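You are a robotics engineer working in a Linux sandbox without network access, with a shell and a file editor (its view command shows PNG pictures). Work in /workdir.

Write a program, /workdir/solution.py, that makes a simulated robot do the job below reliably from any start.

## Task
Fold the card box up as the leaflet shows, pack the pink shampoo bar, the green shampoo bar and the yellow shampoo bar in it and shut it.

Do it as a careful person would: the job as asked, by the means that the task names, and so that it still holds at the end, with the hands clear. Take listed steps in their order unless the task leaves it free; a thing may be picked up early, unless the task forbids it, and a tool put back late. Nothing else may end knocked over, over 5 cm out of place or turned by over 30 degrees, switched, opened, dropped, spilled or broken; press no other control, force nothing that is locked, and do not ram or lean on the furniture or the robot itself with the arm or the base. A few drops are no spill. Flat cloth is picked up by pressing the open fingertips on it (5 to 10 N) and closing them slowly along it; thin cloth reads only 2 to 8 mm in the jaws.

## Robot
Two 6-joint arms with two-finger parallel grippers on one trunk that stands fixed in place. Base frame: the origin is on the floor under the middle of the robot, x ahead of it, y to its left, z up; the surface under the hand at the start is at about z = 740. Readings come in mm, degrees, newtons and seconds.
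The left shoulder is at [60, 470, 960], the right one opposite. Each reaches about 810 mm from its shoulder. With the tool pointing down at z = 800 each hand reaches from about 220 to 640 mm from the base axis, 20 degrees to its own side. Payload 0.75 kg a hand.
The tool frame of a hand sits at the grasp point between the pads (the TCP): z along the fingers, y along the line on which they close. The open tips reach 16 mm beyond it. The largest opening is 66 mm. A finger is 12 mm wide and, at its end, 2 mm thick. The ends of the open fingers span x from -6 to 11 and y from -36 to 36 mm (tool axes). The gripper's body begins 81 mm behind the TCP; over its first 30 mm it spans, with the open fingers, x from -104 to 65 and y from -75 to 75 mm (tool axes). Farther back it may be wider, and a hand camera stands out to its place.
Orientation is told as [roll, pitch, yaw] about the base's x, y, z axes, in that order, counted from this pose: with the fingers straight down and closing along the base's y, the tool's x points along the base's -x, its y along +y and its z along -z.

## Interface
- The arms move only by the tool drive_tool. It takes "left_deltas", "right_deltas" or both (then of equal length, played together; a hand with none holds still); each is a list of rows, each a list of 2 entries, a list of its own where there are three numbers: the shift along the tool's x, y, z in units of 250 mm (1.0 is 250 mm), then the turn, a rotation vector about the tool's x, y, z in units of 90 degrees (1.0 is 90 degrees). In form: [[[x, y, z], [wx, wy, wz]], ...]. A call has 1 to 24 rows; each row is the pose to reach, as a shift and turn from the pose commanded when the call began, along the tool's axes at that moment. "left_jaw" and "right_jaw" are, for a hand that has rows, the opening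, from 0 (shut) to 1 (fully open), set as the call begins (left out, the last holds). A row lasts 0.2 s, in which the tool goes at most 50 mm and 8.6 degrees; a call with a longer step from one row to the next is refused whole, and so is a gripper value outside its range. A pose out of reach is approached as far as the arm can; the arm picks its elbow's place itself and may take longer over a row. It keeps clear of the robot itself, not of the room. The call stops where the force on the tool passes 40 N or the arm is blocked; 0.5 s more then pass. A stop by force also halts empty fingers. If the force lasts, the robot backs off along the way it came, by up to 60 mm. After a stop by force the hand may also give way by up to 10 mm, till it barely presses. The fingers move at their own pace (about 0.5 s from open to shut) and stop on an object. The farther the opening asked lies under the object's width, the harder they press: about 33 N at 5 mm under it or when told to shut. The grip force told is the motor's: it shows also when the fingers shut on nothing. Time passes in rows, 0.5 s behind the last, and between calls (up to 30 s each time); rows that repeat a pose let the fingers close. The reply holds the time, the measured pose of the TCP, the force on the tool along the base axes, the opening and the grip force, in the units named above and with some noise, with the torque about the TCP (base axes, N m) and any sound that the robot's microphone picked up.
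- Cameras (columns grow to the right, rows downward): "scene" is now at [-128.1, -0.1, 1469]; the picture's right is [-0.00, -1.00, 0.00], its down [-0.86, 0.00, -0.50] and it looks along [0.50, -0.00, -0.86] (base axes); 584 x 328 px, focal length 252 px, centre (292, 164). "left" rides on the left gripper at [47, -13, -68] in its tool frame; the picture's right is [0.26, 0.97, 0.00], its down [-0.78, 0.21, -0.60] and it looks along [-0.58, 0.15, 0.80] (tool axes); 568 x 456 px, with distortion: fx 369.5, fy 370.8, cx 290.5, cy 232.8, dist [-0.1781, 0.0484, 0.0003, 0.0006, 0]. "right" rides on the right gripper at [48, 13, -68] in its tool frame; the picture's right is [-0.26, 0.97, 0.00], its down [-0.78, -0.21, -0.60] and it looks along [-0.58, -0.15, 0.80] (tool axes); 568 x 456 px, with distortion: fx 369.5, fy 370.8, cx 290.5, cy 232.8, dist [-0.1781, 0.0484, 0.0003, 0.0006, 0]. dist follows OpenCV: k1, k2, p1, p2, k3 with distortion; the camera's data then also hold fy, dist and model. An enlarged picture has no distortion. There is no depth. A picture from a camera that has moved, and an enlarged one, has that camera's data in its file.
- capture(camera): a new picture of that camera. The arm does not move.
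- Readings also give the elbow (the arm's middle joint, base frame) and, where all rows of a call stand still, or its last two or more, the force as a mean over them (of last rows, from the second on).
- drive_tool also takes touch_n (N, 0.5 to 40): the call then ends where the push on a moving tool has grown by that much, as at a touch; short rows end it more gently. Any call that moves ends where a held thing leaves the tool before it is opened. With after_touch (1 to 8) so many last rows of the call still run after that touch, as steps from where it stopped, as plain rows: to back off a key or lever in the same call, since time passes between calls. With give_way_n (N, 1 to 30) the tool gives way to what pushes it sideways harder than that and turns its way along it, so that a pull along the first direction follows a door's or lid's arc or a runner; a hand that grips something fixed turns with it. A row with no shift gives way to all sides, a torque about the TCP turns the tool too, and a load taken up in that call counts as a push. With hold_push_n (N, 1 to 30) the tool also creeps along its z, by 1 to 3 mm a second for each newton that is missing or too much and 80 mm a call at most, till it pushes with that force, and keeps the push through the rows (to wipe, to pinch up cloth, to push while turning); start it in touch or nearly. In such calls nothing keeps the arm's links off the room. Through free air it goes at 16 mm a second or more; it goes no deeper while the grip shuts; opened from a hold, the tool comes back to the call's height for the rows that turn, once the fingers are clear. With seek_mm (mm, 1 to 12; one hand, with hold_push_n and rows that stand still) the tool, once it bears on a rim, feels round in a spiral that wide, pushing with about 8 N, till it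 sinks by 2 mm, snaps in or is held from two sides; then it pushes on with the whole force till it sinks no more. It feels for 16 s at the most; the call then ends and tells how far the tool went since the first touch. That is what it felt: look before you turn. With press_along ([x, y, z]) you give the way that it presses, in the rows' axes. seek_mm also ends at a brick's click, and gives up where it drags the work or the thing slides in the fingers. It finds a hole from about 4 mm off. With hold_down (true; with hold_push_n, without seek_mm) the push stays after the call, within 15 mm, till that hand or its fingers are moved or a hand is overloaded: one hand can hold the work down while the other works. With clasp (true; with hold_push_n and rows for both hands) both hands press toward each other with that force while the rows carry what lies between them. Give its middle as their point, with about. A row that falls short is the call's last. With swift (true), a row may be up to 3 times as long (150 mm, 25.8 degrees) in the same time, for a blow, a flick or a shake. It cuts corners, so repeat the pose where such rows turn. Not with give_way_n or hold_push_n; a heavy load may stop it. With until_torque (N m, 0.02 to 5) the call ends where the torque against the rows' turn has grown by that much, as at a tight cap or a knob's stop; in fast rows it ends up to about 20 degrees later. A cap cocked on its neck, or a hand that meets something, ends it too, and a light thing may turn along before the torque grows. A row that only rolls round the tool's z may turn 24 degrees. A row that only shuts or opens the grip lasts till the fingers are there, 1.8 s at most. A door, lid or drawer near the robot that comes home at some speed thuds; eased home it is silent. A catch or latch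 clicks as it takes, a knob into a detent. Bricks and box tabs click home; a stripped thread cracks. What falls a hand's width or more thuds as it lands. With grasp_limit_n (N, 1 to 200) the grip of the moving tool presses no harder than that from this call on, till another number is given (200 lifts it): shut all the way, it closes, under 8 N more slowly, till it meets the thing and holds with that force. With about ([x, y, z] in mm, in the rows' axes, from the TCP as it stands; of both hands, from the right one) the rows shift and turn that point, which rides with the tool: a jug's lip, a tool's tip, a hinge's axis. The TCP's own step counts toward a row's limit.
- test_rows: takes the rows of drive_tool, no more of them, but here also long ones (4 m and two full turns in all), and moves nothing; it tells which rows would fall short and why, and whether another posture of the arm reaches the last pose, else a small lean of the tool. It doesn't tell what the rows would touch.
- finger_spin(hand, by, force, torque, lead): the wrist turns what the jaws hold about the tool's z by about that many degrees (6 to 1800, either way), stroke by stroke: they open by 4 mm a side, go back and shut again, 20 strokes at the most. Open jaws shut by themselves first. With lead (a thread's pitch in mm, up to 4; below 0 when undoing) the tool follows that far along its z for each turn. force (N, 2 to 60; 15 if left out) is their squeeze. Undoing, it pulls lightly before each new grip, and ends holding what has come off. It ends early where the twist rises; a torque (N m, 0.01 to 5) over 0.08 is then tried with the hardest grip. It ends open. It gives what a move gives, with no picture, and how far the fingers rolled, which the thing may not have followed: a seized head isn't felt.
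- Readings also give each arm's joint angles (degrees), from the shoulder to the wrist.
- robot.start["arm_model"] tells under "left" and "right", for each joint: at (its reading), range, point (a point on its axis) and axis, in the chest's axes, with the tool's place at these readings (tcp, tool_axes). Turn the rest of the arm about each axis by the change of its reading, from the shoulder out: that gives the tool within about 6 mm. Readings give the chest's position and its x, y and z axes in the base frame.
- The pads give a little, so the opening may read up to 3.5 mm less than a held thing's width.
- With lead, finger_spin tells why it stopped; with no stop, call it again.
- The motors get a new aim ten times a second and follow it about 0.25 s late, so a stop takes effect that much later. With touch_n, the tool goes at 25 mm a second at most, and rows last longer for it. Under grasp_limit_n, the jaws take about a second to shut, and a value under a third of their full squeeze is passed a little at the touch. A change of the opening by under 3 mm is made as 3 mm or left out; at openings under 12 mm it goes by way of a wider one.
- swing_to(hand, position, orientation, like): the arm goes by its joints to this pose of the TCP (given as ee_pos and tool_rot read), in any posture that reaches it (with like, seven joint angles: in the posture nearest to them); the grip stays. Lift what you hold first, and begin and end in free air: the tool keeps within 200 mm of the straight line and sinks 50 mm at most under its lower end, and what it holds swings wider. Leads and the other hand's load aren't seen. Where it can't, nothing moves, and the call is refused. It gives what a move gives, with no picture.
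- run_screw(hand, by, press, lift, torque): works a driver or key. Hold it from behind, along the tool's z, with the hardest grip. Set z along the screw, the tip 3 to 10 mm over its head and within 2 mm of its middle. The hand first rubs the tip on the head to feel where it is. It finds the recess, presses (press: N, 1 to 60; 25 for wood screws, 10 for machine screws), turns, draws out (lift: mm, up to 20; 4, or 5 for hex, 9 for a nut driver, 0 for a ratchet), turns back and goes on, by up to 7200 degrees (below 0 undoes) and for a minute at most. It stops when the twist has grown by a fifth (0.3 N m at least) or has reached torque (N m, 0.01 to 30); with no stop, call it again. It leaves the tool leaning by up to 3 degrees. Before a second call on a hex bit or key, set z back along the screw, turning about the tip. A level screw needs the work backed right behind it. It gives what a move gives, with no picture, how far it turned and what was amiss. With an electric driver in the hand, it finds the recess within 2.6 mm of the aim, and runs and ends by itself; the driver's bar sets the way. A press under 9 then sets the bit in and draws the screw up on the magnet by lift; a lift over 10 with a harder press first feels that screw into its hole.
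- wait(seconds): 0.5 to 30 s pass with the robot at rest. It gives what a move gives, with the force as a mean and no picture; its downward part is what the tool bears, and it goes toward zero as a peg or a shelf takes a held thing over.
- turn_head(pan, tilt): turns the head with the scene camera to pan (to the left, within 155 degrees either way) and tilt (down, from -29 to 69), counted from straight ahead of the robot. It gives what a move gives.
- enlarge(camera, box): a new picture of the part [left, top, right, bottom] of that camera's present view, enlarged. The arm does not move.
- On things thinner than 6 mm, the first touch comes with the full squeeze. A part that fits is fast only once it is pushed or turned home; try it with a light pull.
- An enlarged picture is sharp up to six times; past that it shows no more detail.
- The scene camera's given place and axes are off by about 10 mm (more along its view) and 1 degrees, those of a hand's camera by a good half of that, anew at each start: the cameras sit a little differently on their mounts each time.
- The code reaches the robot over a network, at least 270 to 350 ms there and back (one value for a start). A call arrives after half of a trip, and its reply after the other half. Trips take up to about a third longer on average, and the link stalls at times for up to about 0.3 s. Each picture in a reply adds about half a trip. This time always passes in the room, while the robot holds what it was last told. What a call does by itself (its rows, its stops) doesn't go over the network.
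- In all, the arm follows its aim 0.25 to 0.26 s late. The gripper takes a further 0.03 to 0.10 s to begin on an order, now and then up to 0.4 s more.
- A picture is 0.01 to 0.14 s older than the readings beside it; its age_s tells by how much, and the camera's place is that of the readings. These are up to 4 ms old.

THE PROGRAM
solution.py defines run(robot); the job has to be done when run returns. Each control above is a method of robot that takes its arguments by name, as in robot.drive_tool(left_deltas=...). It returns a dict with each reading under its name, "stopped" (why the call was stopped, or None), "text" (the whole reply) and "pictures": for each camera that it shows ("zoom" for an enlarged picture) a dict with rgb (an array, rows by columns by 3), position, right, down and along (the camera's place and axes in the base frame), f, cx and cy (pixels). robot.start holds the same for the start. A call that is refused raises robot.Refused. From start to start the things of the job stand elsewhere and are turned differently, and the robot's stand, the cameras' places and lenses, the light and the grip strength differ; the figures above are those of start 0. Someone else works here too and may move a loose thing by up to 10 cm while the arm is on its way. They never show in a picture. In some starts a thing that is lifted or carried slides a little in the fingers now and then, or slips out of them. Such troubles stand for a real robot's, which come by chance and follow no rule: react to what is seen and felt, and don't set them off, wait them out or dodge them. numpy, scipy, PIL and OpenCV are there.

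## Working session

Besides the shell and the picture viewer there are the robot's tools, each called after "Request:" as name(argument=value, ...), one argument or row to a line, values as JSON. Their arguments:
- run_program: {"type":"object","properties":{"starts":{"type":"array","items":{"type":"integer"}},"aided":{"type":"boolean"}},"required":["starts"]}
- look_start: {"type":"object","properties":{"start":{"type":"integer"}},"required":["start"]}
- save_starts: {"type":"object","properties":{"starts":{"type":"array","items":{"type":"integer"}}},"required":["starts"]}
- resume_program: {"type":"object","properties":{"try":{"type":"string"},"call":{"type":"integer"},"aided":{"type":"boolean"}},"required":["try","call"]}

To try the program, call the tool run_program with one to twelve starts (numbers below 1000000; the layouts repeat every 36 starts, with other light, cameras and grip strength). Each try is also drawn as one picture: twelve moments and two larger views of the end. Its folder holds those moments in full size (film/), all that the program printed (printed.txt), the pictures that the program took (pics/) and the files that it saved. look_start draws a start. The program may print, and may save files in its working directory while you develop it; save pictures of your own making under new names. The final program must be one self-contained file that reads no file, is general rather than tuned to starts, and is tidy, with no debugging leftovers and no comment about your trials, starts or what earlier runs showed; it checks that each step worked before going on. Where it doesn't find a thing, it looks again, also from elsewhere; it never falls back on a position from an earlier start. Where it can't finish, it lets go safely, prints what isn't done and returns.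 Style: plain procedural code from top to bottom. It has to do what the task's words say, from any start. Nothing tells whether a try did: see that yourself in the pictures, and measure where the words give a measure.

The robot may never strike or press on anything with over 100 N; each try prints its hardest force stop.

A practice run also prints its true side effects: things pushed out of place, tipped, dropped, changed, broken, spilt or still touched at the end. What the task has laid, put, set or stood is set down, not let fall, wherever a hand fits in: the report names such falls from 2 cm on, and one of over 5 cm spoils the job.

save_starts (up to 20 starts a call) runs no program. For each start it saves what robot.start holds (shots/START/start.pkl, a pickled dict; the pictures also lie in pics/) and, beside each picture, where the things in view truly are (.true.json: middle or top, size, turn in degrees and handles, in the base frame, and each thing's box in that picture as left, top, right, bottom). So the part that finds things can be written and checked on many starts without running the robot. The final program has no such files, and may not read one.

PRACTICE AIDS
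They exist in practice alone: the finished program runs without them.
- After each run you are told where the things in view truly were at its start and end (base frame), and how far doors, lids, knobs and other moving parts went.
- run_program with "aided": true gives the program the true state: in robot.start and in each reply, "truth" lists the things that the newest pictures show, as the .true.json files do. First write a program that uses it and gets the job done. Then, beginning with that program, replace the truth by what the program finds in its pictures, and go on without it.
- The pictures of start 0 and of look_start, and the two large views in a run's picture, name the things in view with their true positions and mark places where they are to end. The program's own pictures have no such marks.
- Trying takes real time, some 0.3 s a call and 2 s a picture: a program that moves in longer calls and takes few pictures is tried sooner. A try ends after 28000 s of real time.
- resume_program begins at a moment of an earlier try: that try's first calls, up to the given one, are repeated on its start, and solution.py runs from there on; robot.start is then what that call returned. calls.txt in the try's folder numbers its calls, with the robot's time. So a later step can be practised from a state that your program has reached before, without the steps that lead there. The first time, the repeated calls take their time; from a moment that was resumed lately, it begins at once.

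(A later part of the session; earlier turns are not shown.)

```bash
cd /workdir; cat src/4_fold.py
```

```text
# ---------------------------------------------------------------- working at a crease

def crease_at(hand, u, v, outward, facing=None):
    """A hand's way of working at a crease.  Its fingers close across the crease; the outer one is on
    the side of the panel that folds.  facing, if given, is the way that the tool's x should point."""
    crease = SimpleNamespace(hand=hand, origin=on_box(u, v, 0), out=along_box(*outward), side=1)
    x = tilted(crease, 0)[:, 0]
    wanted = along_box(*facing) if facing else SHOULDER[hand] - crease.origin
    if x @ wanted < 0:
        crease.side = -1
    return crease


def tilted(crease, tilt):
    """The tool's axes, tilted so that the fingers point outward."""
    return axes(crease.out * sin(tilt) - UP * cos(tilt), crease.side * crease.out)


def inner_tip(crease, x, z, tilt, opening):
    """The pose with the inner fingertip at x outward from the crease and z over the table."""
    return tips_at(crease.origin + crease.out * x + UP * z, tilted(crease, tilt), -crease.side, opening)


def outer_tip(crease, x, z, tilt, opening):
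    return tips_at(crease.origin + crease.out * x + UP * z, tilted(crease, tilt), crease.side, opening)


def tip_place(crease, which):
    """Where the inner (-1) or outer (1) fingertip is: outward from the crease, and over the table."""
    d = fingertip(crease.hand, which * crease.side) - crease.origin
    return vec(d @ crease.out, d[2])


def force(crease, outward, up):
    return crease.out * outward + UP * up


def turned(angle, x, z=0):
    """A point (x outward, z up) of a panel after the panel has turned about its crease."""
    return vec(x * cos(angle) - z * sin(angle), x * sin(angle) + z * cos(angle))


HINGE = vec(0, CARD / 2)


# ---------------------------------------------------------------- moving the box over the table

job = SimpleNamespace(near=0., far=0., obstacles=np.zeros((0, 3)), board_home=None, first_side=0, row=0)
WHOLE, BUILT = (-145, 145, -172, 290, 0), (-104, 104, -80, 290, 0)


def intrusion(p, yaw, room):
    """How deep the board, the bars or the far end of the free table reach into the room that a step
    needs: rectangles (u, u, v, v, height under which things do no harm)."""
    depth = max(0, corners(p, yaw)[:, 0].max() - job.far)
    u, v, z = ((job.obstacles - p) @ rot(UP * yaw)).T
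    for u0, u1, v0, v1, height in room:
        depth += np.min([u - u0, u1 - u, v - v0, v1 - v], axis=0)[z > height].max(initial=0)
    return depth


def carried(goal, p, yaw):
    """A pose at the box, were the box moved to another place."""
    R = rot(UP * (yaw - box.yaw))
    return p + R @ (goal[0] - box.p), R @ goal[1]


def choose_place(wish, poses, room, yaws):
    """The place nearest to a wish where the hands reach these poses and there is room, and its cost."""
    def cost(place):
        p, yaw = place
        stays = 25 * (p is box.p)
        return np.linalg.norm(p[:2] - wish) + 3 * abs(wrap(yaw - 180)) + 20 * intrusion(p, yaw, room) - stays

    def works(place):
        moved = [(hand, *carried(goal, *place)) for hand, goal in poses]
        tips = [p + R @ (0, side * OPEN / 2, TIP) for _, p, R in moved for side in (1, -1)]
        return (all(tip[0] > job.near or tip[2] > TABLE + 15 for tip in tips)
                and all(comfortable(*goal) for goal in moved))

    nearest = max(290, 10 * int(job.near / 10) + 50)
    places = [(vec(x, y, TABLE), yaw) for x in range(nearest, 490, 10) for y in range(-330, 0, 10) for yaw in yaws]
    costs = sorted((cost(place), k) for k, place in enumerate(places + [(box.p, box.yaw)]))
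    for value, k in costs:
        place = places[k] if k < len(places) else (box.p, box.yaw)
        if works(place):
            return value, place
    return np.inf, None


def lean_on(hand, point, toward, lean, push, facing=None):
    """Hold the card down with the shut fingers, which point down and along the box direction toward."""
    crease = crease_at(hand, *point, toward, facing)
    travel(hand, inner_tip(crease, 0, 75, lean, 0), jaw=0, grasp_limit_n=200)
    go(hand, inner_tip(crease, 0, 11, lean, 0))
    press(hand, inner_tip(crease, 0, CARD, lean, 0), push)


def drag(hand, start, by):
    """Slide a thing over the table under a light press at a point of its top."""
    def tip(at):
        outward = (at - SHOULDER[hand]) * (1, 1, 0)
        lean = np.clip(np.linalg.norm(outward) / 6 - 75, 0, 26 if hand == 'right' else 42)
        return tips_at(at, axes(unit(outward) * sin(lean) - UP * cos(lean), np.cross(UP, outward)))

    travel(hand, tip(start + 72 * UP), jaw=0, grasp_limit_n=200)
    go(hand, tip(start + 8 * UP))
    press(hand, tip(start), 7)
    drive(hand, [tip(at) for at in np.linspace(start, start + 1.05 * by, 6)[1:]], push=5 * unit(by) - 7 * UP,
          step=15, hold=1)
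    rise(hand, 90)


def shove(hand, start, by, down):
    """Push a thing along with both open fingertips, which lead the hand."""
    fingers = unit(by) * sin(28) - UP * cos(28)
    R = max((axes(fingers, side * np.cross(UP, by)) for side in (1, -1)),
            key=lambda R: min(leeway(hand, *tips_at(at, R)) for at in (start, start + by)))
    travel(hand, tips_at(start + 75 * UP, R), jaw=OPEN, grasp_limit_n=200)
    go(hand, tips_at(start + 8 * UP, R))
    press(hand, tips_at(start, R), down)
    go(hand, tips_at(start + by, R), push=4 * unit(by) - down * UP, step=8, hold=1)
    go(hand, tips_at(start + by - 12 * unit(by) + 8 * UP, R))
    rise(hand, 80)
    park(hand)


def side_pinch(s, v, facing, radius=28):
    crease, angle = crease_at('right', 96.5 * s, v, (s, 0), (0, facing)), box.angle['side', s]
    return inner_tip(crease, *HINGE + turned(angle, radius), angle - 90, 0)


def carry(p, yaw):
    """Take a raised side by its faces and slide the box to a place.  A half turn goes in two parts,
    with the lid passing on the robot's side."""
    turn = wrap(yaw - box.yaw - 80) + 80
    if turn > 110:
        carry((box.p + p) / 2, box.yaw + turn / 2)
        look()
        return carry(p, yaw)
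    ways = []
    for swerve, s, facing, v in itertools.product((0, 25), (1, -1), (1, -1), (30, -20)):
        hold, places = side_pinch(s, v, facing), []
        for share in np.linspace(0, 1, 11)[1:]:
            at, toward = box.p + (p - box.p) * share, box.yaw + turn * share
            over = max(0, corners(at, toward)[:, 0].max() - job.far - 10)
            places.append((at + vec(swerve * sin(180 * share) - over * (share < 1), 0, 0), toward))
        path = [carried((hold[0] + 2 * UP, hold[1]), *place) for place in places]
        if box.angle['side', s] > 60 and all(comfortable('right', *goal) for goal in [hold] + path):
            rolls = [inverse('right', *goal)[5] for goal in [hold] + path]
            if np.abs(rolls).max() < 170 and np.abs(np.diff(rolls)).max() < 90:
                ways.append((np.abs(rolls).mean() - v + 10 * swerve, side_pinch(s, v, facing, 85), hold, path))
    if not ways:
        raise Trouble('there is no way to move the box')
    _, hover, hold, path = min(ways, key=lambda way: way[0])
    travel('right', hover, jaw=36, grasp_limit_n=200)
    go('right', hold)
    grip('right', 0, 4)
    if not 1 < width('right') < 6:
        raise Trouble('the side was missed')
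    drive('right', path + [carried(hold, p, yaw)], step=20, turn=5, hold=1)
    box.p, box.yaw = p, yaw
    grip('right', 30, 2)
    rise('right', 70)


def bring(wish, poses, room):
    """Put the box where the next step can be done, unless it is there already."""
    handle = max((-1, 1), key=lambda s: box.angle['side', s] > 60)
    _, place = choose_place(wish, poses + [('right', side_pinch(handle, 30, 1))], room, range(160, 211, 10))
    if not place:
        raise Trouble('there is no place for the next step')
    if place[0] is not box.p:
        carry(*place)
        look()
        if np.linalg.norm(box.p - place[0]) > 20 or abs(wrap(box.yaw - place[1])) > 8:
            raise Trouble('the box did not come along')


# ---------------------------------------------------------------- folding a panel up with one hand
#
# The inner fingertip holds the card down beside the crease.  The outer pad is shut against the
# panel's edge, and the hand tilts about the inner tip, which lifts the edge by friction.  The card
# springs part of the way back, so it takes a few strokes; the last one shuts the fingers on the
# upright panel and bends it far enough over to stay square.

def depth_on_pad(length, inset, angle, tilt):
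    return length * sin(angle - tilt) - inset * sin(tilt) - CARD / 2 * cos(tilt)


def span(length, inset, angle, tilt):
    """The opening between an inner tip inset from the crease and the edge of a panel at this angle."""
    return (turned(angle - tilt, length, -CARD / 2)[0] + inset * cos(tilt) - CARD / 2 * sin(tilt)
            - .105 * max(0, depth_on_pad(length, inset, angle, tilt)))


def feel_level(crease, inset):
    """Stand the inner tip on the card and the outer one on the table.  Returns height and tilt."""
    hand, push = crease.hand, force(crease, 0, -19)
    go(hand, inner_tip(crease, -inset, 9, 2, OPEN))
    press(hand, inner_tip(crease, -inset, CARD, 2, OPEN), 19)
    card = tip_place(crease, -1)[1]
    go(hand, outer_tip(crease, OPEN - inset, card - 2.5, -4.5, OPEN), push=push, hold=1, turn=2.5)
    table = tip_place(crease, 1)[1]
    tilt = level = np.degrees((table - card) / OPEN) + .35
    for _ in range(3):
        go(hand, inner_tip(crease, -inset, card, tilt, OPEN), push=push, hold=1, turn=1.5)
        inner, outer = tip_place(crease, -1)[1], tip_place(crease, 1)[1]
        if -.1 < outer - table < .9 and inner - card < .3:
            break
        tilt += level - np.degrees((outer - inner) / OPEN)
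    return card, tilt


def stroke(crease, length, angle, top, curl):
    """One stroke on a panel that stands at this angle."""
    hand = crease.hand
    if angle < 6:
        inset = 56 - length
        travel(hand, inner_tip(crease, -inset, 70, 2, OPEN), jaw=OPEN, grasp_limit_n=200)
        z, level = feel_level(crease, inset)
        angle, top = 0, min(top, 29)
    else:
        inset, level = min(31, 62 - turned(angle, length, -CARD / 2)[0]), 1
        opening = min(OPEN, span(length, inset, angle, level) + 8)
        travel(hand, inner_tip(crease, -inset, 70, level, OPEN), jaw=OPEN, grasp_limit_n=200)
        go(hand, inner_tip(crease, -inset, 9, level, OPEN))
        if opening < OPEN:
            go(hand, inner_tip(crease, -inset, 9, level, opening), jaw=opening, hold=1)
        press(hand, inner_tip(crease, -inset, CARD, level, opening), 19)
        z = tip_place(crease, -1)[1]
    # An outer tip that bears on the table too hard does not slide to the edge: tilting eases it.
    for level in level + vec(0, .7, 1.4, 2.1):
        go(hand, inner_tip(crease, -inset, z, level, span(length, inset, angle, level)), jaw=0, grasp_limit_n=9,
           push=force(crease, -1.5, -19), hold=6, still=True)
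        if angle or width(hand) < 60.5:
            break
    inset = width(hand) - span(length, 0, angle, level)
    crease.origin = crease.origin + crease.out * (tip_place(crease, -1)[0] + inset)
    depth = max(1, depth_on_pad(length, inset, angle, level))

    def lifted(tilt):
        return np.degrees(np.arcsin(min(1, (depth + inset * sin(tilt) + CARD / 2 * cos(tilt)) / length)))

    def opening_at(tilt):
        return span(length, inset, tilt + min(62, lifted(tilt)), tilt) - tilt / 20

    drive(hand, [inner_tip(crease, -inset, z, tilt, opening_at(tilt)) for tilt in np.linspace(level, top, 15)[1:]],
          jaw=opening_at(top) - 7, push=force(crease, -3, -19), hold=1)
    opening = width(hand)
    if curl and angle > 35 and (lifted(top) > 55 or opening < opening_at(top) - 6):
        while opening > curl + 1 and width(hand) < opening + 4:
            opening = max(curl, opening - 6)
            go(hand, inner_tip(crease, -inset, z, top, opening + 1), jaw=opening - 2, grasp_limit_n=22,
               push=force(crease, -5, -17), hold=1, still=True)
    call('wait', seconds=3)
    first = min(OPEN, width(hand) + 4)
    for opening in np.linspace(first, OPEN, int((OPEN - first + 7.5) / 8) + 1):
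        go(hand, inner_tip(crease, -inset, z, top, opening), jaw=opening, push=force(crease, 0, -9), still=True)
    drive(hand, [inner_tip(crease, -inset, 30, top, OPEN), inner_tip(crease, 8 - inset, 70, 0, OPEN)])


def stroke_poses(u, v, outward, length, top):
    """The poses of a stroke that ask most of the right arm."""
    crease = crease_at('right', u, v, outward)
    return ([('right', inner_tip(crease, length - 54, CARD, -5, OPEN))]
            + [('right', inner_tip(crease, -31, CARD, top - less, 30)) for less in (0, 8, 16)])


def look_at_crease(u, v, outward):
    R = tilted(crease_at('right', u, v, outward), 0)
    look(*[((u + outward[0] * x, v + outward[1] * x, 15), rot(UP * turn) @ R) for x, turn in ((10, 0), (30, 20))])


def fold_up(name, u, v, outward, length, target, top, curl):
    """Stroke a panel until it stands at the target angle, or nearly so after several full strokes."""
    full = 0
    for strokes in itertools.count():
        angle = box.angle[name]
        if angle >= target - 1.5 * full:
            return
        if strokes == 12:
            raise Trouble(f'the panel stays at {angle:.0f} degrees')
        full += angle > target - 10
        expect(sweep(name, max(-2, angle - 16), min(108, angle + 70)))
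        for ear in hanging_on([name]) - {name}:
            if angle > 30:
                expect(sweep(ear, -14, 0))
        stroke(crease_at('right', u, v, outward), length, angle, top, curl)
        look_at_crease(u, v, outward)


def side_poses(s):
    return stroke_poses(96.5 * s, 0, (s, 0), 45, 42)


def raise_side(s):
    fold_up(('side', s), 96.5 * s, 0, (s, 0), 45, 86.5, 42, 5)


def raise_first_side():
    """Slide the blank to where one of its sides can be raised, and raise that."""
    look()
    plans = []
    for s in (1, -1):
        cost, place = choose_place((340, -200), side_poses(s), [WHOLE], [box.yaw])
        plans.append((cost + 50 * (along_box(s, 0)[0] < 0) - 3 * box.angle['side', s], s, place))
    _, job.first_side, place = min(plans, key=lambda plan: plan[0])
    if not place:
        raise Trouble('there is no place to begin')
    if place[0] is not box.p:
        drag('right', on_box(0, 20, CARD), place[0] - box.p)
        box.p = place[0]
        look()
    raise_side(job.first_side)


def raise_other_side():
    """With the first side as a handle, turn the blank square for the other."""
    look()
    bring((375, -215), side_poses(-job.first_side), [WHOLE])
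    raise_side(-job.first_side)


# ---------------------------------------------------------------- the four ears

EARS = [('back ear', -1), ('front ear', -1), ('back ear', 1), ('front ear', 1)]
EAR_GOAL = {'back ear': 90, 'front ear': 88.5}


def ear_pose(ear, angle, height, flip):
    """The pose that pinches an ear by its faces, from above, when it stands at this angle."""
    s, end = ear[1], 1 if ear[0] == 'back ear' else -1
    up = along_box(s * cos(89), 0, sin(89))
    out = along_box(0, end) * cos(angle) + along_box(-s * sin(89), 0, cos(89)) * sin(angle)
    at = on_box(96.5 * s, 68.2 * end, CARD / 2) + up * height + out * 38
    return tips_at(at, axes(-up, np.cross(-up, flip * out)))


def turn_ear(ear, farthest):
    """Pinch an ear, turn it well past square, and let it go where it is to stand."""
    def room(flip):
        poses = [ear_pose(ear, angle, 37, flip) for angle in np.linspace(-10, 168, 16)]
        least = min(leeway('right', *goal) for goal in poses)
        smooth = least > 0 and np.abs(np.diff([inverse('right', *goal) for goal in poses], axis=0)).max() < 40
        return min(12, least) + flip / 10 if smooth else -99

    flip, start, goal = max((1, -1), key=room), box.angle[ear], EAR_GOAL[ear[0]]
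    expect(sweep(ear, start - 16, 104))
    travel('right', ear_pose(ear, start, 78, flip), jaw=44, grasp_limit_n=200)
    go('right', ear_pose(ear, start, 37, flip))
    grip('right', 0, 4)
    if width('right') > 1:
        for a, b, rest in ((start, farthest, 15), (farthest, goal, 0)):
            arc = np.linspace(a, b, int(abs(b - a) / 7) + 2)[1:]
            drive('right', [ear_pose(ear, angle, 37, flip) for angle in arc], turn=8, hold=rest)
        box.angle[ear] = goal
        expect(sweep(ear, 56, 104))
    grip('right', 20, 2)
    rise('right', 50)


def fold_ears():
    """The left hand holds the blank down while the right one turns the ears in."""
    look()
    holder = inner_tip(crease_at('left', -10, -155, (0, 1)), 0, CARD, 32, 0)
    poses = [('right', ear_pose(ear, angle, 37, 1)) for ear in EARS for angle in (0, 80, 160)]
    bring((372, -215), poses + [('left', holder)], [WHOLE, (-45, 25, -205, -150, 12)])
    lean_on('left', (-10, -155), (0, 1), 32, 14, (1, 0))
    farthest = {ear: 161 if ear[0] == 'back ear' else 156 for ear in EARS}
    for _ in range(4):
        amiss = [ear for ear in EARS if abs(box.angle[ear] - EAR_GOAL[ear[0]]) > 3.5]
        if not amiss:
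            rise('left', 80)
            park('left')
            return
        for ear in amiss:
            short = EAR_GOAL[ear[0]] - box.angle[ear]
            if 0 < short < 20:
                farthest[ear] = min(170, farthest[ear] + 1.7 * short)
            turn_ear(ear, farthest[ear] if short > 0 else 70 + 2 * short)
        look()
    raise Trouble('the ears do not stand square')
```

```bash
cd /workdir; cat src/3_look.py; cat src/6_pack.py
```

```text
# ---------------------------------------------------------------- looking

LENS = {'left': (vec(47, -13, -68), unit((-.58, .15, .8))), 'right': (vec(48, 13, -68), unit((-.58, -.15, .8)))}
PLATE = [(1, 0, 0, 180), (0, 0, 1, 836), (0, 0, -1, -810)]
OUTLINE = np.array([(u, v, CARD) for *_, outline in PANELS.values() for u, v in outline])
OUTLINE_PANEL = np.array([k for k, (*_, outline) in enumerate(PANELS.values()) for _ in outline])


def spread(place=(0, 0, 0), camera=(0, 0, 0, 0, 0, 0), creases=0):
    return np.r_[place, camera, 0, np.zeros(len(NAMES) - 1) + creases]


def corners(p, yaw):
    """All corners of the box as it is folded now, were it to stand at this place."""
    return p + placed(folded(box.angle), OUTLINE_PANEL, OUTLINE) @ rot(UP * yaw).T


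def scene_picture(points, margin):
    """An enlarged picture from the head that shows these points and a margin round them."""
    around = [points + vec(x, y, 0) * margin for x in (-1, 1) for y in (-1, 1)]
    pixels = project(rig.scene, rig.scene_pose, np.vstack(around))
    size = vec(*rig.scene['rgb'].shape[1::-1])
    half = size / 2 * min(1, (np.ptp(pixels, axis=0) / size).max())
    middle = np.clip((pixels.min(0) + pixels.max(0)) / 2, half, size - half)
    reply = call('enlarge', camera='scene', box=[int(x) for x in np.r_[middle - half, middle + half]])
    return prepare(reply['pictures']['zoom'], [(rig.scene_pose, PLATE)])


def finger(side, opening):
    """A finger's wedge in the tool frame, a little enlarged."""
    return [(0, 0, 1, TIP + 1), (1, 0, .3, 11.5), (-1, 0, .3, 11.5),
            (0, -side, -.1, -opening / 2), (0, side, .45, opening / 2 + 10.5)]


def hand_picture(hand):
    """A picture from a hand, with the joint readings and the camera's told place on the gripper."""
    picture = call('capture', camera=hand)['pictures'][hand]
    (p, R), (at, facing), arm = read_pose(hand), camera_of(picture), arms[hand]
    picture = {**picture, 'hand': hand, 'joints': read_joints(hand), 'mount': ((at - p) @ R, R.T @ facing)}
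    mount = (picture['mount'][0] + arm.mount[:3], rot(arm.mount[3:]) @ picture['mount'][1])
    return prepare(picture, [(hand_camera(picture, arm.offset, arm.mount), PLATE)]
                   + [(mount, finger(side, width(hand))) for side in (1, -1)])


def hand_camera(picture, offset, mount):
    p, R = forward(picture['hand'], picture['joints'] + offset)[:2]
    at, facing = picture['mount']
    return p + R @ (at + mount[:3]), R @ rot(mount[3:]) @ facing


def view_of(hand, target, R, distance):
    """The pose from which the hand's camera looks straight at a target."""
    at, along = LENS[hand]
    return target - R @ (at + along * distance), R


def find_blank():
    """Find the flat blank anywhere before the robot, from the head alone."""
    for pan, tilt in ((0, 58), (-15, 52), (15, 64)):
        call('turn_head', pan=pan, tilt=tilt)
        rig.scene = call('capture', camera='scene')['pictures']['scene']
        rig.scene_pose = camera_of(rig.scene)
        box.p = vec(380, -130, TABLE)
        picture = scene_picture(box.p + np.array([(0, 250, 0), (0, -300, 0)]), 260)
        box.p, box.yaw = search(picture, rig.scene_pose, 260, np.arange(0, 360, 3.), cell=4.)
        fit = blank_from_head()
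        if fit:
            return fit
    raise Trouble('the blank was not found')


def blank_from_head():
    """Fit the flat blank and the head's camera to each other."""
    picture = scene_picture(corners(box.p, box.yaw), 25)
    places = [search(picture, rig.scene_pose, 24, box.yaw + np.arange(-4, 4.1)), (box.p, box.yaw)]
    fits = [refine(picture, rig.scene_pose, *place, box.angle, spread((30, 30, 3), (15, 15, 15, 1, 1, 1)))
            for place in places]
    fit = max(filter(None, fits), key=lambda fit: fit.quality, default=None)
    if not fit or fit.quality < .55:
        return None
    box.p, box.yaw = fit.p, fit.yaw
    place_head(fit)
    return fit


def place_head(fit):
    R = rot(UP * box.yaw)
    rig.scene_pose = (box.p + R @ fit.eye[0], R @ fit.eye[1])


def calibration_views(hand, count=11):
    """Safe and well spread poses from which the hand's camera sees the blank."""
    chance, views = np.random.default_rng(0), []
    for _ in range(20000):
        target = on_box(chance.uniform(-80, 80), chance.uniform(-110, 200), 0)
        tipped = rot(rot(UP * chance.uniform(0, 360)) @ (chance.uniform(0, 45), 0, 0))
        p, R = view_of(hand, target, tipped @ rot(UP * chance.uniform(0, 360)) @ DOWN, chance.uniform(190, 270))
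        if (R @ LENS[hand][1])[2] < -.72 and p[2] > TABLE + 100 and 280 < p[0] < 480 and leeway(hand, p, R) > 10:
            q = inverse(hand, p, R)
            if q[2] > 25 and abs(q[3]) < 80 and q[4] > 25 and abs(q[5]) < 150:
                views.append((q[5], (p, R)))
        if len(views) == count:
            break
    return [view for _, view in sorted(views, key=lambda view: view[0])]


def sighting(picture, reach):
    """Where a hand's camera stood relative to the blank, and the weight of that measurement."""
    arm = arms[picture['hand']]
    camera = hand_camera(picture, arm.offset, arm.mount)
    p, yaw = search(picture, camera, reach, box.yaw + np.linspace(-1, 1, 11) * reach / 6)
    fit = refine(picture, in_box_frame(camera, p, yaw), np.zeros(3), 0, box.angle,
                 spread(camera=(30, 30, 30, 6, 6, 6)), reaches=(14, 10, 6, 4, 3, 3))
    if not fit or fit.quality < .55:
        return None
    doubt = np.linalg.inv(fit.information) + np.diag([.4, .4, .4, .01, .01, .01])
    return picture, fit.eye, np.linalg.cholesky(np.linalg.inv(doubt)).T


def fit_arms(sightings):
    """The joint offsets, camera mounts and place of the blank that explain all sightings."""
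    usual = np.r_[np.tile([3] * 6 + [5] * 3 + [.8] * 3, 2), 40, 40, 4]

    def misfit(x):
        errors = [x / usual]
        for picture, eye, weight in sightings:
            own = x[:24].reshape(2, 2, 6)[HANDS.index(picture['hand'])]
            at, facing = in_box_frame(hand_camera(picture, *own), box.p + vec(*x[24:26], 0), box.yaw + x[26])
            errors.append(weight @ np.r_[at - eye[0], rotvec(facing @ eye[1].T)])
        return np.concatenate(errors)

    x = np.zeros(27)
    for loss in ('soft_l1', 'cauchy'):
        x = least_squares(misfit, x, loss=loss, f_scale=2.5, x_scale=usual, max_nfev=25).x
    for hand, own in zip(HANDS, x[:24].reshape(2, 2, 6)):
        arms[hand].offset, arms[hand].mount = own
    errors = np.linalg.norm(misfit(x)[27:].reshape(-1, 6), axis=1)
    box.p, box.yaw = box.p + vec(*x[24:26], 0), box.yaw + x[26]
    return errors


def calibrate():
    """Measure both arms and all three cameras against the flat blank."""
    for _ in range(3):
        before = find_blank()
        pictures = []
        for hand in HANDS:
            for view in calibration_views(hand):
                travel(hand, view, hold=1)
                pictures.append(hand_picture(hand))
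            park(hand)
        after = blank_from_head()
        if not after or np.linalg.norm(after.eye[1].T @ after.eye[0] - before.eye[1].T @ before.eye[0]) > 6:
            continue
        for reach in (60, 20):
            sightings = list(filter(None, (sighting(picture, reach) for picture in pictures)))
            errors = fit_arms(sightings)
        good = [picture['hand'] for (picture, _, _), error in zip(sightings, errors) if error < 8]
        for hand in HANDS:
            restart(hand, arms[hand].sent)
        if min(good.count(hand) for hand in HANDS) >= 6:
            place_head(after)
            return
    raise Trouble('the arms could not be measured against the blank')


def expect(options):
    """Note that some creases may have turned, to one of these sets of angles."""
    box.unsure = {names: guess for names, guess in box.unsure.items() if not set(names) & set(options[0])}
    box.unsure[tuple(options[0])] = SimpleNamespace(options=options, scores=0, doubt=np.inf)


def sweep(name, low, high):
    return [{name: angle} for angle in np.arange(low, high + 1., 2)]


def doubted():
    return [name for names in box.unsure for name in names]


def observe(picture, camera, places, place_spread, camera_spread):
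    """Update the box from a picture, if it shows it well.  What several pictures show of a doubted
    crease adds up, and its angle is taken from the one that shows it best."""
    bent = hanging_on(doubted() + [name for name in NAMES if abs(box.angle[name]) > 5])
    loose = np.array([name in bent for name in NAMES[1:]])
    fits = [refine(picture, camera, *place, box.angle, spread(place_spread, camera_spread, 1.5 * loose), doubted())
            for place in places]
    fit = max(filter(None, fits), key=lambda fit: fit.quality, default=None)
    if not fit or fit.quality < .45:
        return False
    angle, scores = dict(fit.angle), {}
    for names, guess in sorted(box.unsure.items(), key=lambda item: NAMES.index(item[0][0])):
        scores[names] = guess.scores + supports(picture, fit.eye, angle, guess.options)
        angle.update(guess.options[scores[names].argmax()])
    fit = refine(picture, camera, fit.p, fit.yaw, angle, spread(place_spread, camera_spread, 3 * loose), (), (4, 3, 3))
    if not fit or fit.doubt[:2].max() > 2:
        return False
    box.p, box.yaw = fit.p, fit.yaw
    for names, guess in list(box.unsure.items()):
        doubt, guess.scores = fit.doubt[9 + NAMES.index(names[0])], scores[names]
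        if doubt < guess.doubt or abs(angle[names[0]] - box.angle[names[0]]) > 8:
            box.angle.update({name: fit.angle[name] for name in names})
            guess.doubt = doubt
        totals = np.array([list(shape.values()) for shape in guess.options]).cumsum(1)[:, [0, -1]]
        rivals = np.abs(totals - totals[guess.scores.argmax()]).max(1) > 14
        if guess.scores.max() > guess.scores[rivals].max(initial=0) + 2 and guess.doubt < 1.2:
            del box.unsure[names]
    return True


def glance(hand, target, R, distance):
    return look_from(hand, view_of(hand, target, R, distance)[0], R)


def look_from(hand, p, R):
    """A picture from a hand, and its camera; from higher up or nearer the shoulder if need be."""
    p = vec(*p[:2], max(p[2], TABLE + 105))
    inward = unit((SHOULDER[hand] - p) * (1, 1, 0))
    views = [(p + inward * back + (out, 0, 0), R) for back in range(0, 121, 20) for out in (0, 40)]
    travel(hand, next((view for view in views if comfortable(hand, *view)), views[0]), jaw=OPEN, hold=1)
    return look_now(hand)


def look_now(hand):
    picture = hand_picture(hand)
    return picture, hand_camera(picture, arms[hand].offset, arms[hand].mount)


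def seen_from_head(reach, turn):
    picture = scene_picture(corners(box.p, box.yaw), reach)
    yaws = box.yaw + np.arange(-turn, turn + 1, 2.)
    places = [search(picture, rig.scene_pose, reach, yaws, skip) for skip in {(), tuple(doubted())}]
    return observe(picture, rig.scene_pose, places + [(box.p, box.yaw)], (8, 8, 3), (.5, .5, .5, .02, .02, .02))


def seen_from_hand(hand, target, R):
    picture, camera = glance(hand, on_box(*target), R, 270)
    return observe(picture, camera, [(box.p, box.yaw)], (2.5, 2.5, 1), (.01, .01, 1.5, .3, .3, .01))


def look(*views):
    """Find the box from the head, farther afield if it is not where it was.  Creases that the head
    cannot make out are looked at with the right hand: from these views first, then from others."""
    park('right')
    if not (seen_from_head(20, 8) or seen_from_head(130, 30) or seen_from_head(160, 120)):
        raise Trouble('the box is not seen as it should be')
    for target, R in views or [((0, 0, 20), rot(UP * turn) @ DOWN) for turn in (90, 10)]:
        if box.unsure:
            seen_from_hand('right', target, R)
    box.unsure = {}
    park('right')


# ---------------------------------------------------------------- the shampoo bars

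COLOURS = ('pink', 'green', 'yellow')
HUES = {'pink': (.4, -.3), 'green': (-.31, .17), 'yellow': (.04, .57),
        'board': (-.17, -.12), 'label': (-.06, -.15), 'table': (0, 0), 'card': (.09, .1)}
BAR = np.array([(x, y, z) for x, y in [(25, 23), (23, 25), (-23, 25), (-25, 23), (-25, -23), (-23, -25),
                                      (23, -25), (25, -23)] for z in (1, 19)], float)
BOARD = np.array(list(itertools.product(np.linspace(-55, 55, 17), np.linspace(-140, 140, 41), [0])))
SLOTS = (52, 1, -50)
HOLD = 6.
HULL = np.array(list(itertools.product(np.linspace(-104, 100, 7), np.linspace(-75, 75, 5), (-68, -111))))


def hue_mask(picture, *names):
    """Where one of these is the nearest hue.  Card in deep shade is nearly yellow, but darker and redder."""
    hue, light = picture['hue'], picture['layers'][..., 0]
    light = light - np.percentile(light, 80)
    distances = {name: np.linalg.norm(hue - usual, axis=2) for name, usual in HUES.items()}
    distances['yellow'][hue @ (-1.2, 1) + .3 * light < .2] = np.inf
    nearest = np.argmin(list(distances.values()), axis=0)
    return np.uint8(np.isin(nearest, [list(HUES).index(name) for name in names]) & (light > -1.5))


def on_level(picture, camera, pixels, z):
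    """The points at height z that these pixels show."""
    rays = rays_of(picture, pixels) @ camera[1].T
    return camera[0] + rays * (z - camera[0][2]) / np.minimum(rays[..., 2:], -.01)


def in_box_axes(p):
    return (p - box.p) @ rot(UP * box.yaw)


def in_box(p):
    return np.all(np.abs(in_box_axes(p)[:2]) < (92, 68))


def floor_under(p):
    board = np.linalg.norm(job.obstacles[:, :2] - p[:2], axis=1) < 10
    return TABLE + (CARD if in_box(p) else 8 * board.any())


def find_bar(picture, camera, colour, foot=None):
    """The foot and turn of a bar, from a block fitted to the outline of its colour; or None.
    foot is the height of a bar that does not lie on anything."""
    speck = int(max(1, 1.2 * picture['f'] / (camera[0][2] - (foot or TABLE)))) * 2 + 1
    mask = cv2.morphologyEx(hue_mask(picture, colour), cv2.MORPH_OPEN, np.ones((speck, speck)))
    pixels = np.argwhere(mask)[:, ::-1].astype(float)
    if len(pixels) < 60:
        return None
    points = on_level(picture, camera, pixels, (foot or TABLE) + 22)
    cells = np.int32((points[:, :2] + (0, 800)) / 4).clip(0, 399)
    plan = np.zeros((400, 400), np.uint8)
    plan[cells[:, 0], cells[:, 1]] = 1
    count, groups = cv2.connectedComponents(cv2.dilate(plan, np.ones((7, 7))))
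    ways = np.array([(cos(a), sin(a)) for a in range(0, 360, 10)]).T
    bars = []
    for k in range(1, count):
        own = groups[cells[:, 0], cells[:, 1]] == k
        size, middle = np.ptp(points[own, :2], axis=0), points[own].mean(0)
        if size.min() < 25 or size.max() > 115 or not 150 < middle[0] < 760:
            continue
        z, extent = foot or floor_under(middle), (pixels[own] @ ways).max(0) + .5
        scale = np.linalg.norm(middle - camera[0]) / picture['f']
        unhidden = BAR[:, 2] > (11 if in_box(middle) and not foot else 0)

        def misfit(x):
            block = project(picture, camera, (x[0], x[1], z) + BAR @ rot(UP * x[2]).T) @ ways - extent
            return scale * (block.max(0).clip(max=0) + block[unhidden].max(0).clip(min=0) / 2)

        for yaw in (0, 30, 60):
            fit = least_squares(misfit, (*middle[:2], yaw), loss='soft_l1', diff_step=1e-4)
            bars.append(SimpleNamespace(p=vec(*fit.x[:2], z), yaw=fit.x[2], error=np.abs(fit.fun).mean()))
    return min((bar for bar in bars if bar.error < 4), key=lambda bar: bar.error, default=None)


def table_picture():
    return scene_picture(np.array([(440, -200, TABLE), (440, 330, TABLE)]), 230)


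def find_board(picture, near):
    """The middle of the board's top and the direction of its length, to the left, by sliding its
    outline over a view from above."""
    grid = np.dstack(np.meshgrid(*[np.arange(-320, 321, 4)] * 2, [0])).reshape(161, 161, 3)
    points = grid + (*near[:2], TABLE + 8)
    mask = hue_mask(picture, 'board', 'label', *COLOURS) & (picture['layers'][..., 2] > 0)
    plan, fits = np.float32(sample(mask, project(picture, rig.scene_pose, points))[..., 0]), []
    for yaw in range(-90, 90, 2):
        outside = (np.abs(grid[38:-38, 38:-38] @ rot(UP * yaw))[..., :2] - (55, 140)).max(2)
        pattern = np.float32(((outside < 0) * 2 - (outside < 20)) / (outside < 0).sum())
        score = cv2.matchTemplate(plan, pattern, cv2.TM_CCORR)
        fits.append((score.max(), yaw, points[42:-42, 42:-42].reshape(-1, 3)[score.argmax()]))
    score, yaw, middle = max(fits, key=lambda fit: fit[0])
    if score < .4:
        raise Trouble('the board is not in sight')
    job.obstacles = middle + BOARD @ rot(UP * yaw).T
    return middle, rot(UP * yaw)[:, 1]


def survey():
    """Note where the bars and their board lie.  Returns the board's place."""
    picture = table_picture()
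    bars = [find_bar(picture, rig.scene_pose, colour) for colour in COLOURS]
    bars = [bar for bar in bars if bar] or [locate_bar(COLOURS[0])]
    board = find_board(picture, np.mean([bar.p for bar in bars], axis=0))
    job.obstacles = np.vstack([job.obstacles] + [bar.p + BAR[1::2] @ rot(UP * bar.yaw).T + 8 * UP for bar in bars])
    return board


def make_room():
    """Push the board aside if it lies where the box must stand to be reached by both hands."""
    for _ in range(3):
        middle, way = survey()
        lack = 28 - job.obstacles[job.obstacles[:, 0] < 450, 1].min(initial=28)
        if lack < 36:
            return
        if job.board_home is None:
            job.board_home = middle
        shove('right', middle - 155 * way - 8 * UP, (15 + lack) * way, 3)
    raise Trouble('the board is in the way')


def return_board():
    """If the board was pushed aside, move the shut box on and slide the board back."""
    if job.board_home is None:
        return
    for _ in range(4):
        middle, _ = find_board(table_picture(), job.board_home)
        by = job.board_home - middle
        if np.linalg.norm(by) < 18:
            return
        lack = corners(box.p, box.yaw)[:, 1].max() - job.obstacles[:, 1].min() - by[1]
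        if lack > -5:
            shove('left', on_box(0, -90, 24), along_box(0, lack + 32), 0)
            box.p = box.p + along_box(0, lack + 15)
            if not is_shut():
                raise Trouble('the box is not seen shut at its new place')
        drag('left', middle + 80 * unit(by), .95 * by)
        park('left')
    raise Trouble('the board is not back in its place')


def grasp_axes(toward, lean):
    """The tool's axes, leaning about the line on which it closes, with the camera on the low side."""
    return axes(toward * sin(lean) - UP * cos(lean), np.cross(UP, toward))


def lean_in_box(u):
    """How far the hand may lean in the box, with the near side and the other bars under it."""
    return 12 if u > 30 else 32


def bar_pose(u, lean, height=0):
    """The pose that holds a bar over its place."""
    allowed = min(lean, lean_in_box(u))
    height += 25 * sin(lean - allowed)
    return tips_at(on_box(u, 0, CARD + HOLD + height), grasp_axes(along_box(-1, 0), allowed))


def off_the_table(p, R):
    """How deep the hand would reach into the room beyond the board, where a low shelf stands."""
    x, y, z = (p + HULL @ R.T).T
    end = max(310, job.obstacles[:, 1].max() + 15)
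    return np.min([x - 510, y - end, TABLE + 125 - z], axis=0).max(initial=0)


def plan_grasp(bar, u):
    """The least lean at which the left hand reaches both a bar and its place, and the grasp."""
    ways = []
    for lean, k in itertools.product(range(0, 45, 4), range(4)):
        toward = rot(UP * (bar.yaw + 90 * k)) @ (1, 0, 0)
        grasp = tips_at(bar.p + HOLD * UP, grasp_axes(toward, lean))
        poses = grasp, (grasp[0] - 70 * grasp[1][:, 2], grasp[1]), bar_pose(u - 8, lean), bar_pose(u - 8, lean, 60)
        room = min(4, *(leeway('left', *goal) for goal in poses))
        merit = 20 * room - lean + 10 * toward @ unit(bar.p - SHOULDER['left']) - 5 * off_the_table(*grasp)
        if not in_box(bar.p) or toward @ along_box(-1, 0) > .7 and lean <= lean_in_box(in_box_axes(bar.p)[0]):
            ways.append((merit, lean, grasp))
    return max(ways, key=lambda way: way[0])[1:]


def locate_bar(colour):
    """Find a bar from the head, or else from the left hand."""
    for hand in HANDS:
        park(hand)
    bar = find_bar(table_picture(), rig.scene_pose, colour)
    for target in (box.p, vec(300, 120, TABLE), vec(480, 150, TABLE), vec(380, 350, TABLE)):
        if not bar:
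            R = rot(UP * heading(target - SHOULDER['left'])) @ DOWN
            bar = find_bar(*glance('left', target, R, 300), colour)
    if not bar:
        raise Trouble(f'the {colour} bar is not in sight')
    return bar


def bar_in_fingers(view, colour, foot):
    """Where a bar with its foot at this height is, seen from the left fingertips."""
    bar = find_bar(*view, colour, foot)
    return bar and (bar.p - fingertip('left')) * (1, 1, 0)


def colour_in_fingers(view, colour):
    """Which pixels of the left hand's picture show this colour close to its fingertips."""
    mask, tips = hue_mask(view[0], colour) > 0, fingertip('left')
    points = on_level(*view, np.dstack(np.indices(mask.shape)[::-1]), tips[2] + 12)
    return mask & (np.linalg.norm(points - tips, axis=2) < 42)


def holds_bar():
    return 42 < width('left') < 55


def check_hold(colour, before):
    """Look whether a bar still lies in the fingers as it did before.  Returns that view."""
    view = look_now('left')
    if not holds_bar() or colour_in_fingers(view, colour)[before].sum() < .65 * before.sum():
        raise Trouble('it has slipped')
    return view


def take_bar(colour, grasp):
    """Grip a bar by its sides, unless it is no longer where it was."""
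    p, R = grasp
    travel('left', (p - 70 * R[:, 2], R), jaw=OPEN, grasp_limit_n=15)
    go('left', grasp, step=20, hold=1)
    offset = bar_in_fingers(look_now('left'), colour, floor_under(fingertip('left')))
    if offset is None or np.linalg.norm(offset) > 9:
        return False
    grip('left', 0, 6)
    return holds_bar()


def place_bar(colour, u, lean):
    """Carry a held bar low over the table and lift it over the wall.  It goes down clear of its
    neighbour, then up to that and onto the base."""
    (p, R), tips, seen = arms['left'].aim, fingertip('left'), colour_in_fingers(look_now('left'), colour)
    held_at, clear = tips[2] - floor_under(tips), u - 9 * job.row * (colour != COLOURS[0])
    over, R_over = bar_pose(clear, lean, 60)
    go('left', (p + 32 * R[:, 2] / R[2, 2], R))
    if not in_box(p):
        before = over + along_box(0, -120)
        if holds_bar() and (p - before) @ along_box(0, -1) > 0:
            travel('left', (vec(*before[:2], p[2] + 32), R_over))
        rise('left', over[2] - pose('left')[0][2])
        check_hold(colour, seen)
        travel('left', (over, R_over))
    go('left', bar_pose(clear, lean, 30), hold=1)
    offset = bar_in_fingers(check_hold(colour, seen), colour, fingertip('left')[2] - held_at)
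    shift = 0 if offset is None else np.clip(offset @ along_box(1, 0), -14, 14)
    steps = [bar_pose(at - shift, lean, height)[0] for at, height in ((clear, 30), (clear, 7), (u, 7), (u, 0))]
    drive('left', [(step, R_over) for step in steps], push=-UP, step=10, hold=1)


def put_back(grasp):
    """Return a bar to where it was taken, high enough for one that hangs askew."""
    rise('left', TABLE + 95 - fingertip('left')[2])
    travel('left', within_reach('left', grasp[0] + 75 * UP, grasp[1]))
    go('left', grasp, step=12, hold=1)


def pack_bar(colour, u):
    """Put a bar in its place, and again until it is seen there."""
    for attempt in range(8):
        bar = locate_bar(colour)
        park('left')
        keep_in_reach()
        if in_box(bar.p):
            bar = find_bar(scene_picture(corners(box.p, box.yaw), 20), rig.scene_pose, colour)
        else:
            p, R = plan_grasp(bar, u)[1]
            bar = find_bar(*look_from('left', p - 100 * R[:, 2], R), colour)
        if not bar:
            continue
        if np.all(np.abs(in_box_axes(bar.p)[:2] - (u, 0)) < (6 + attempt / 2, 20)):
            return
        lean, grasp = plan_grasp(bar, u)
        if leeway('left', *grasp) < 2 and not in_box(bar.p):
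            drag('left', bar.p + 22 * UP, 75 * unit((job.obstacles.mean(0) - bar.p) * (1, 1, 0)))
            continue
        if take_bar(colour, grasp):
            try:
                place_bar(colour, u, lean)
            except Trouble as trouble:
                print(f'Carrying the {colour} bar: {trouble}.')
                if holds_bar():
                    put_back(grasp)
        grip('left', 60)
        rise('left', 90)
    raise Trouble(f'the {colour} bar is not in its place')


def pack_bars():
    """Pack the bars in a row.  It begins at the near side, unless the first bar can only be taken with
    more lean than there is room for at that end."""
    if not job.row:
        first, last = (plan_grasp(locate_bar(colour), SLOTS[0])[0] for colour in COLOURS[::2])
        job.row = 1 if first <= max(last, lean_in_box(SLOTS[0])) else -1
    for colour, u in zip(COLOURS, SLOTS[::job.row]):
        pack_bar(colour, u)
    for colour in COLOURS:
        if not in_box(locate_bar(colour).p):
            raise Trouble(f'the {colour} bar is not in the box')
```

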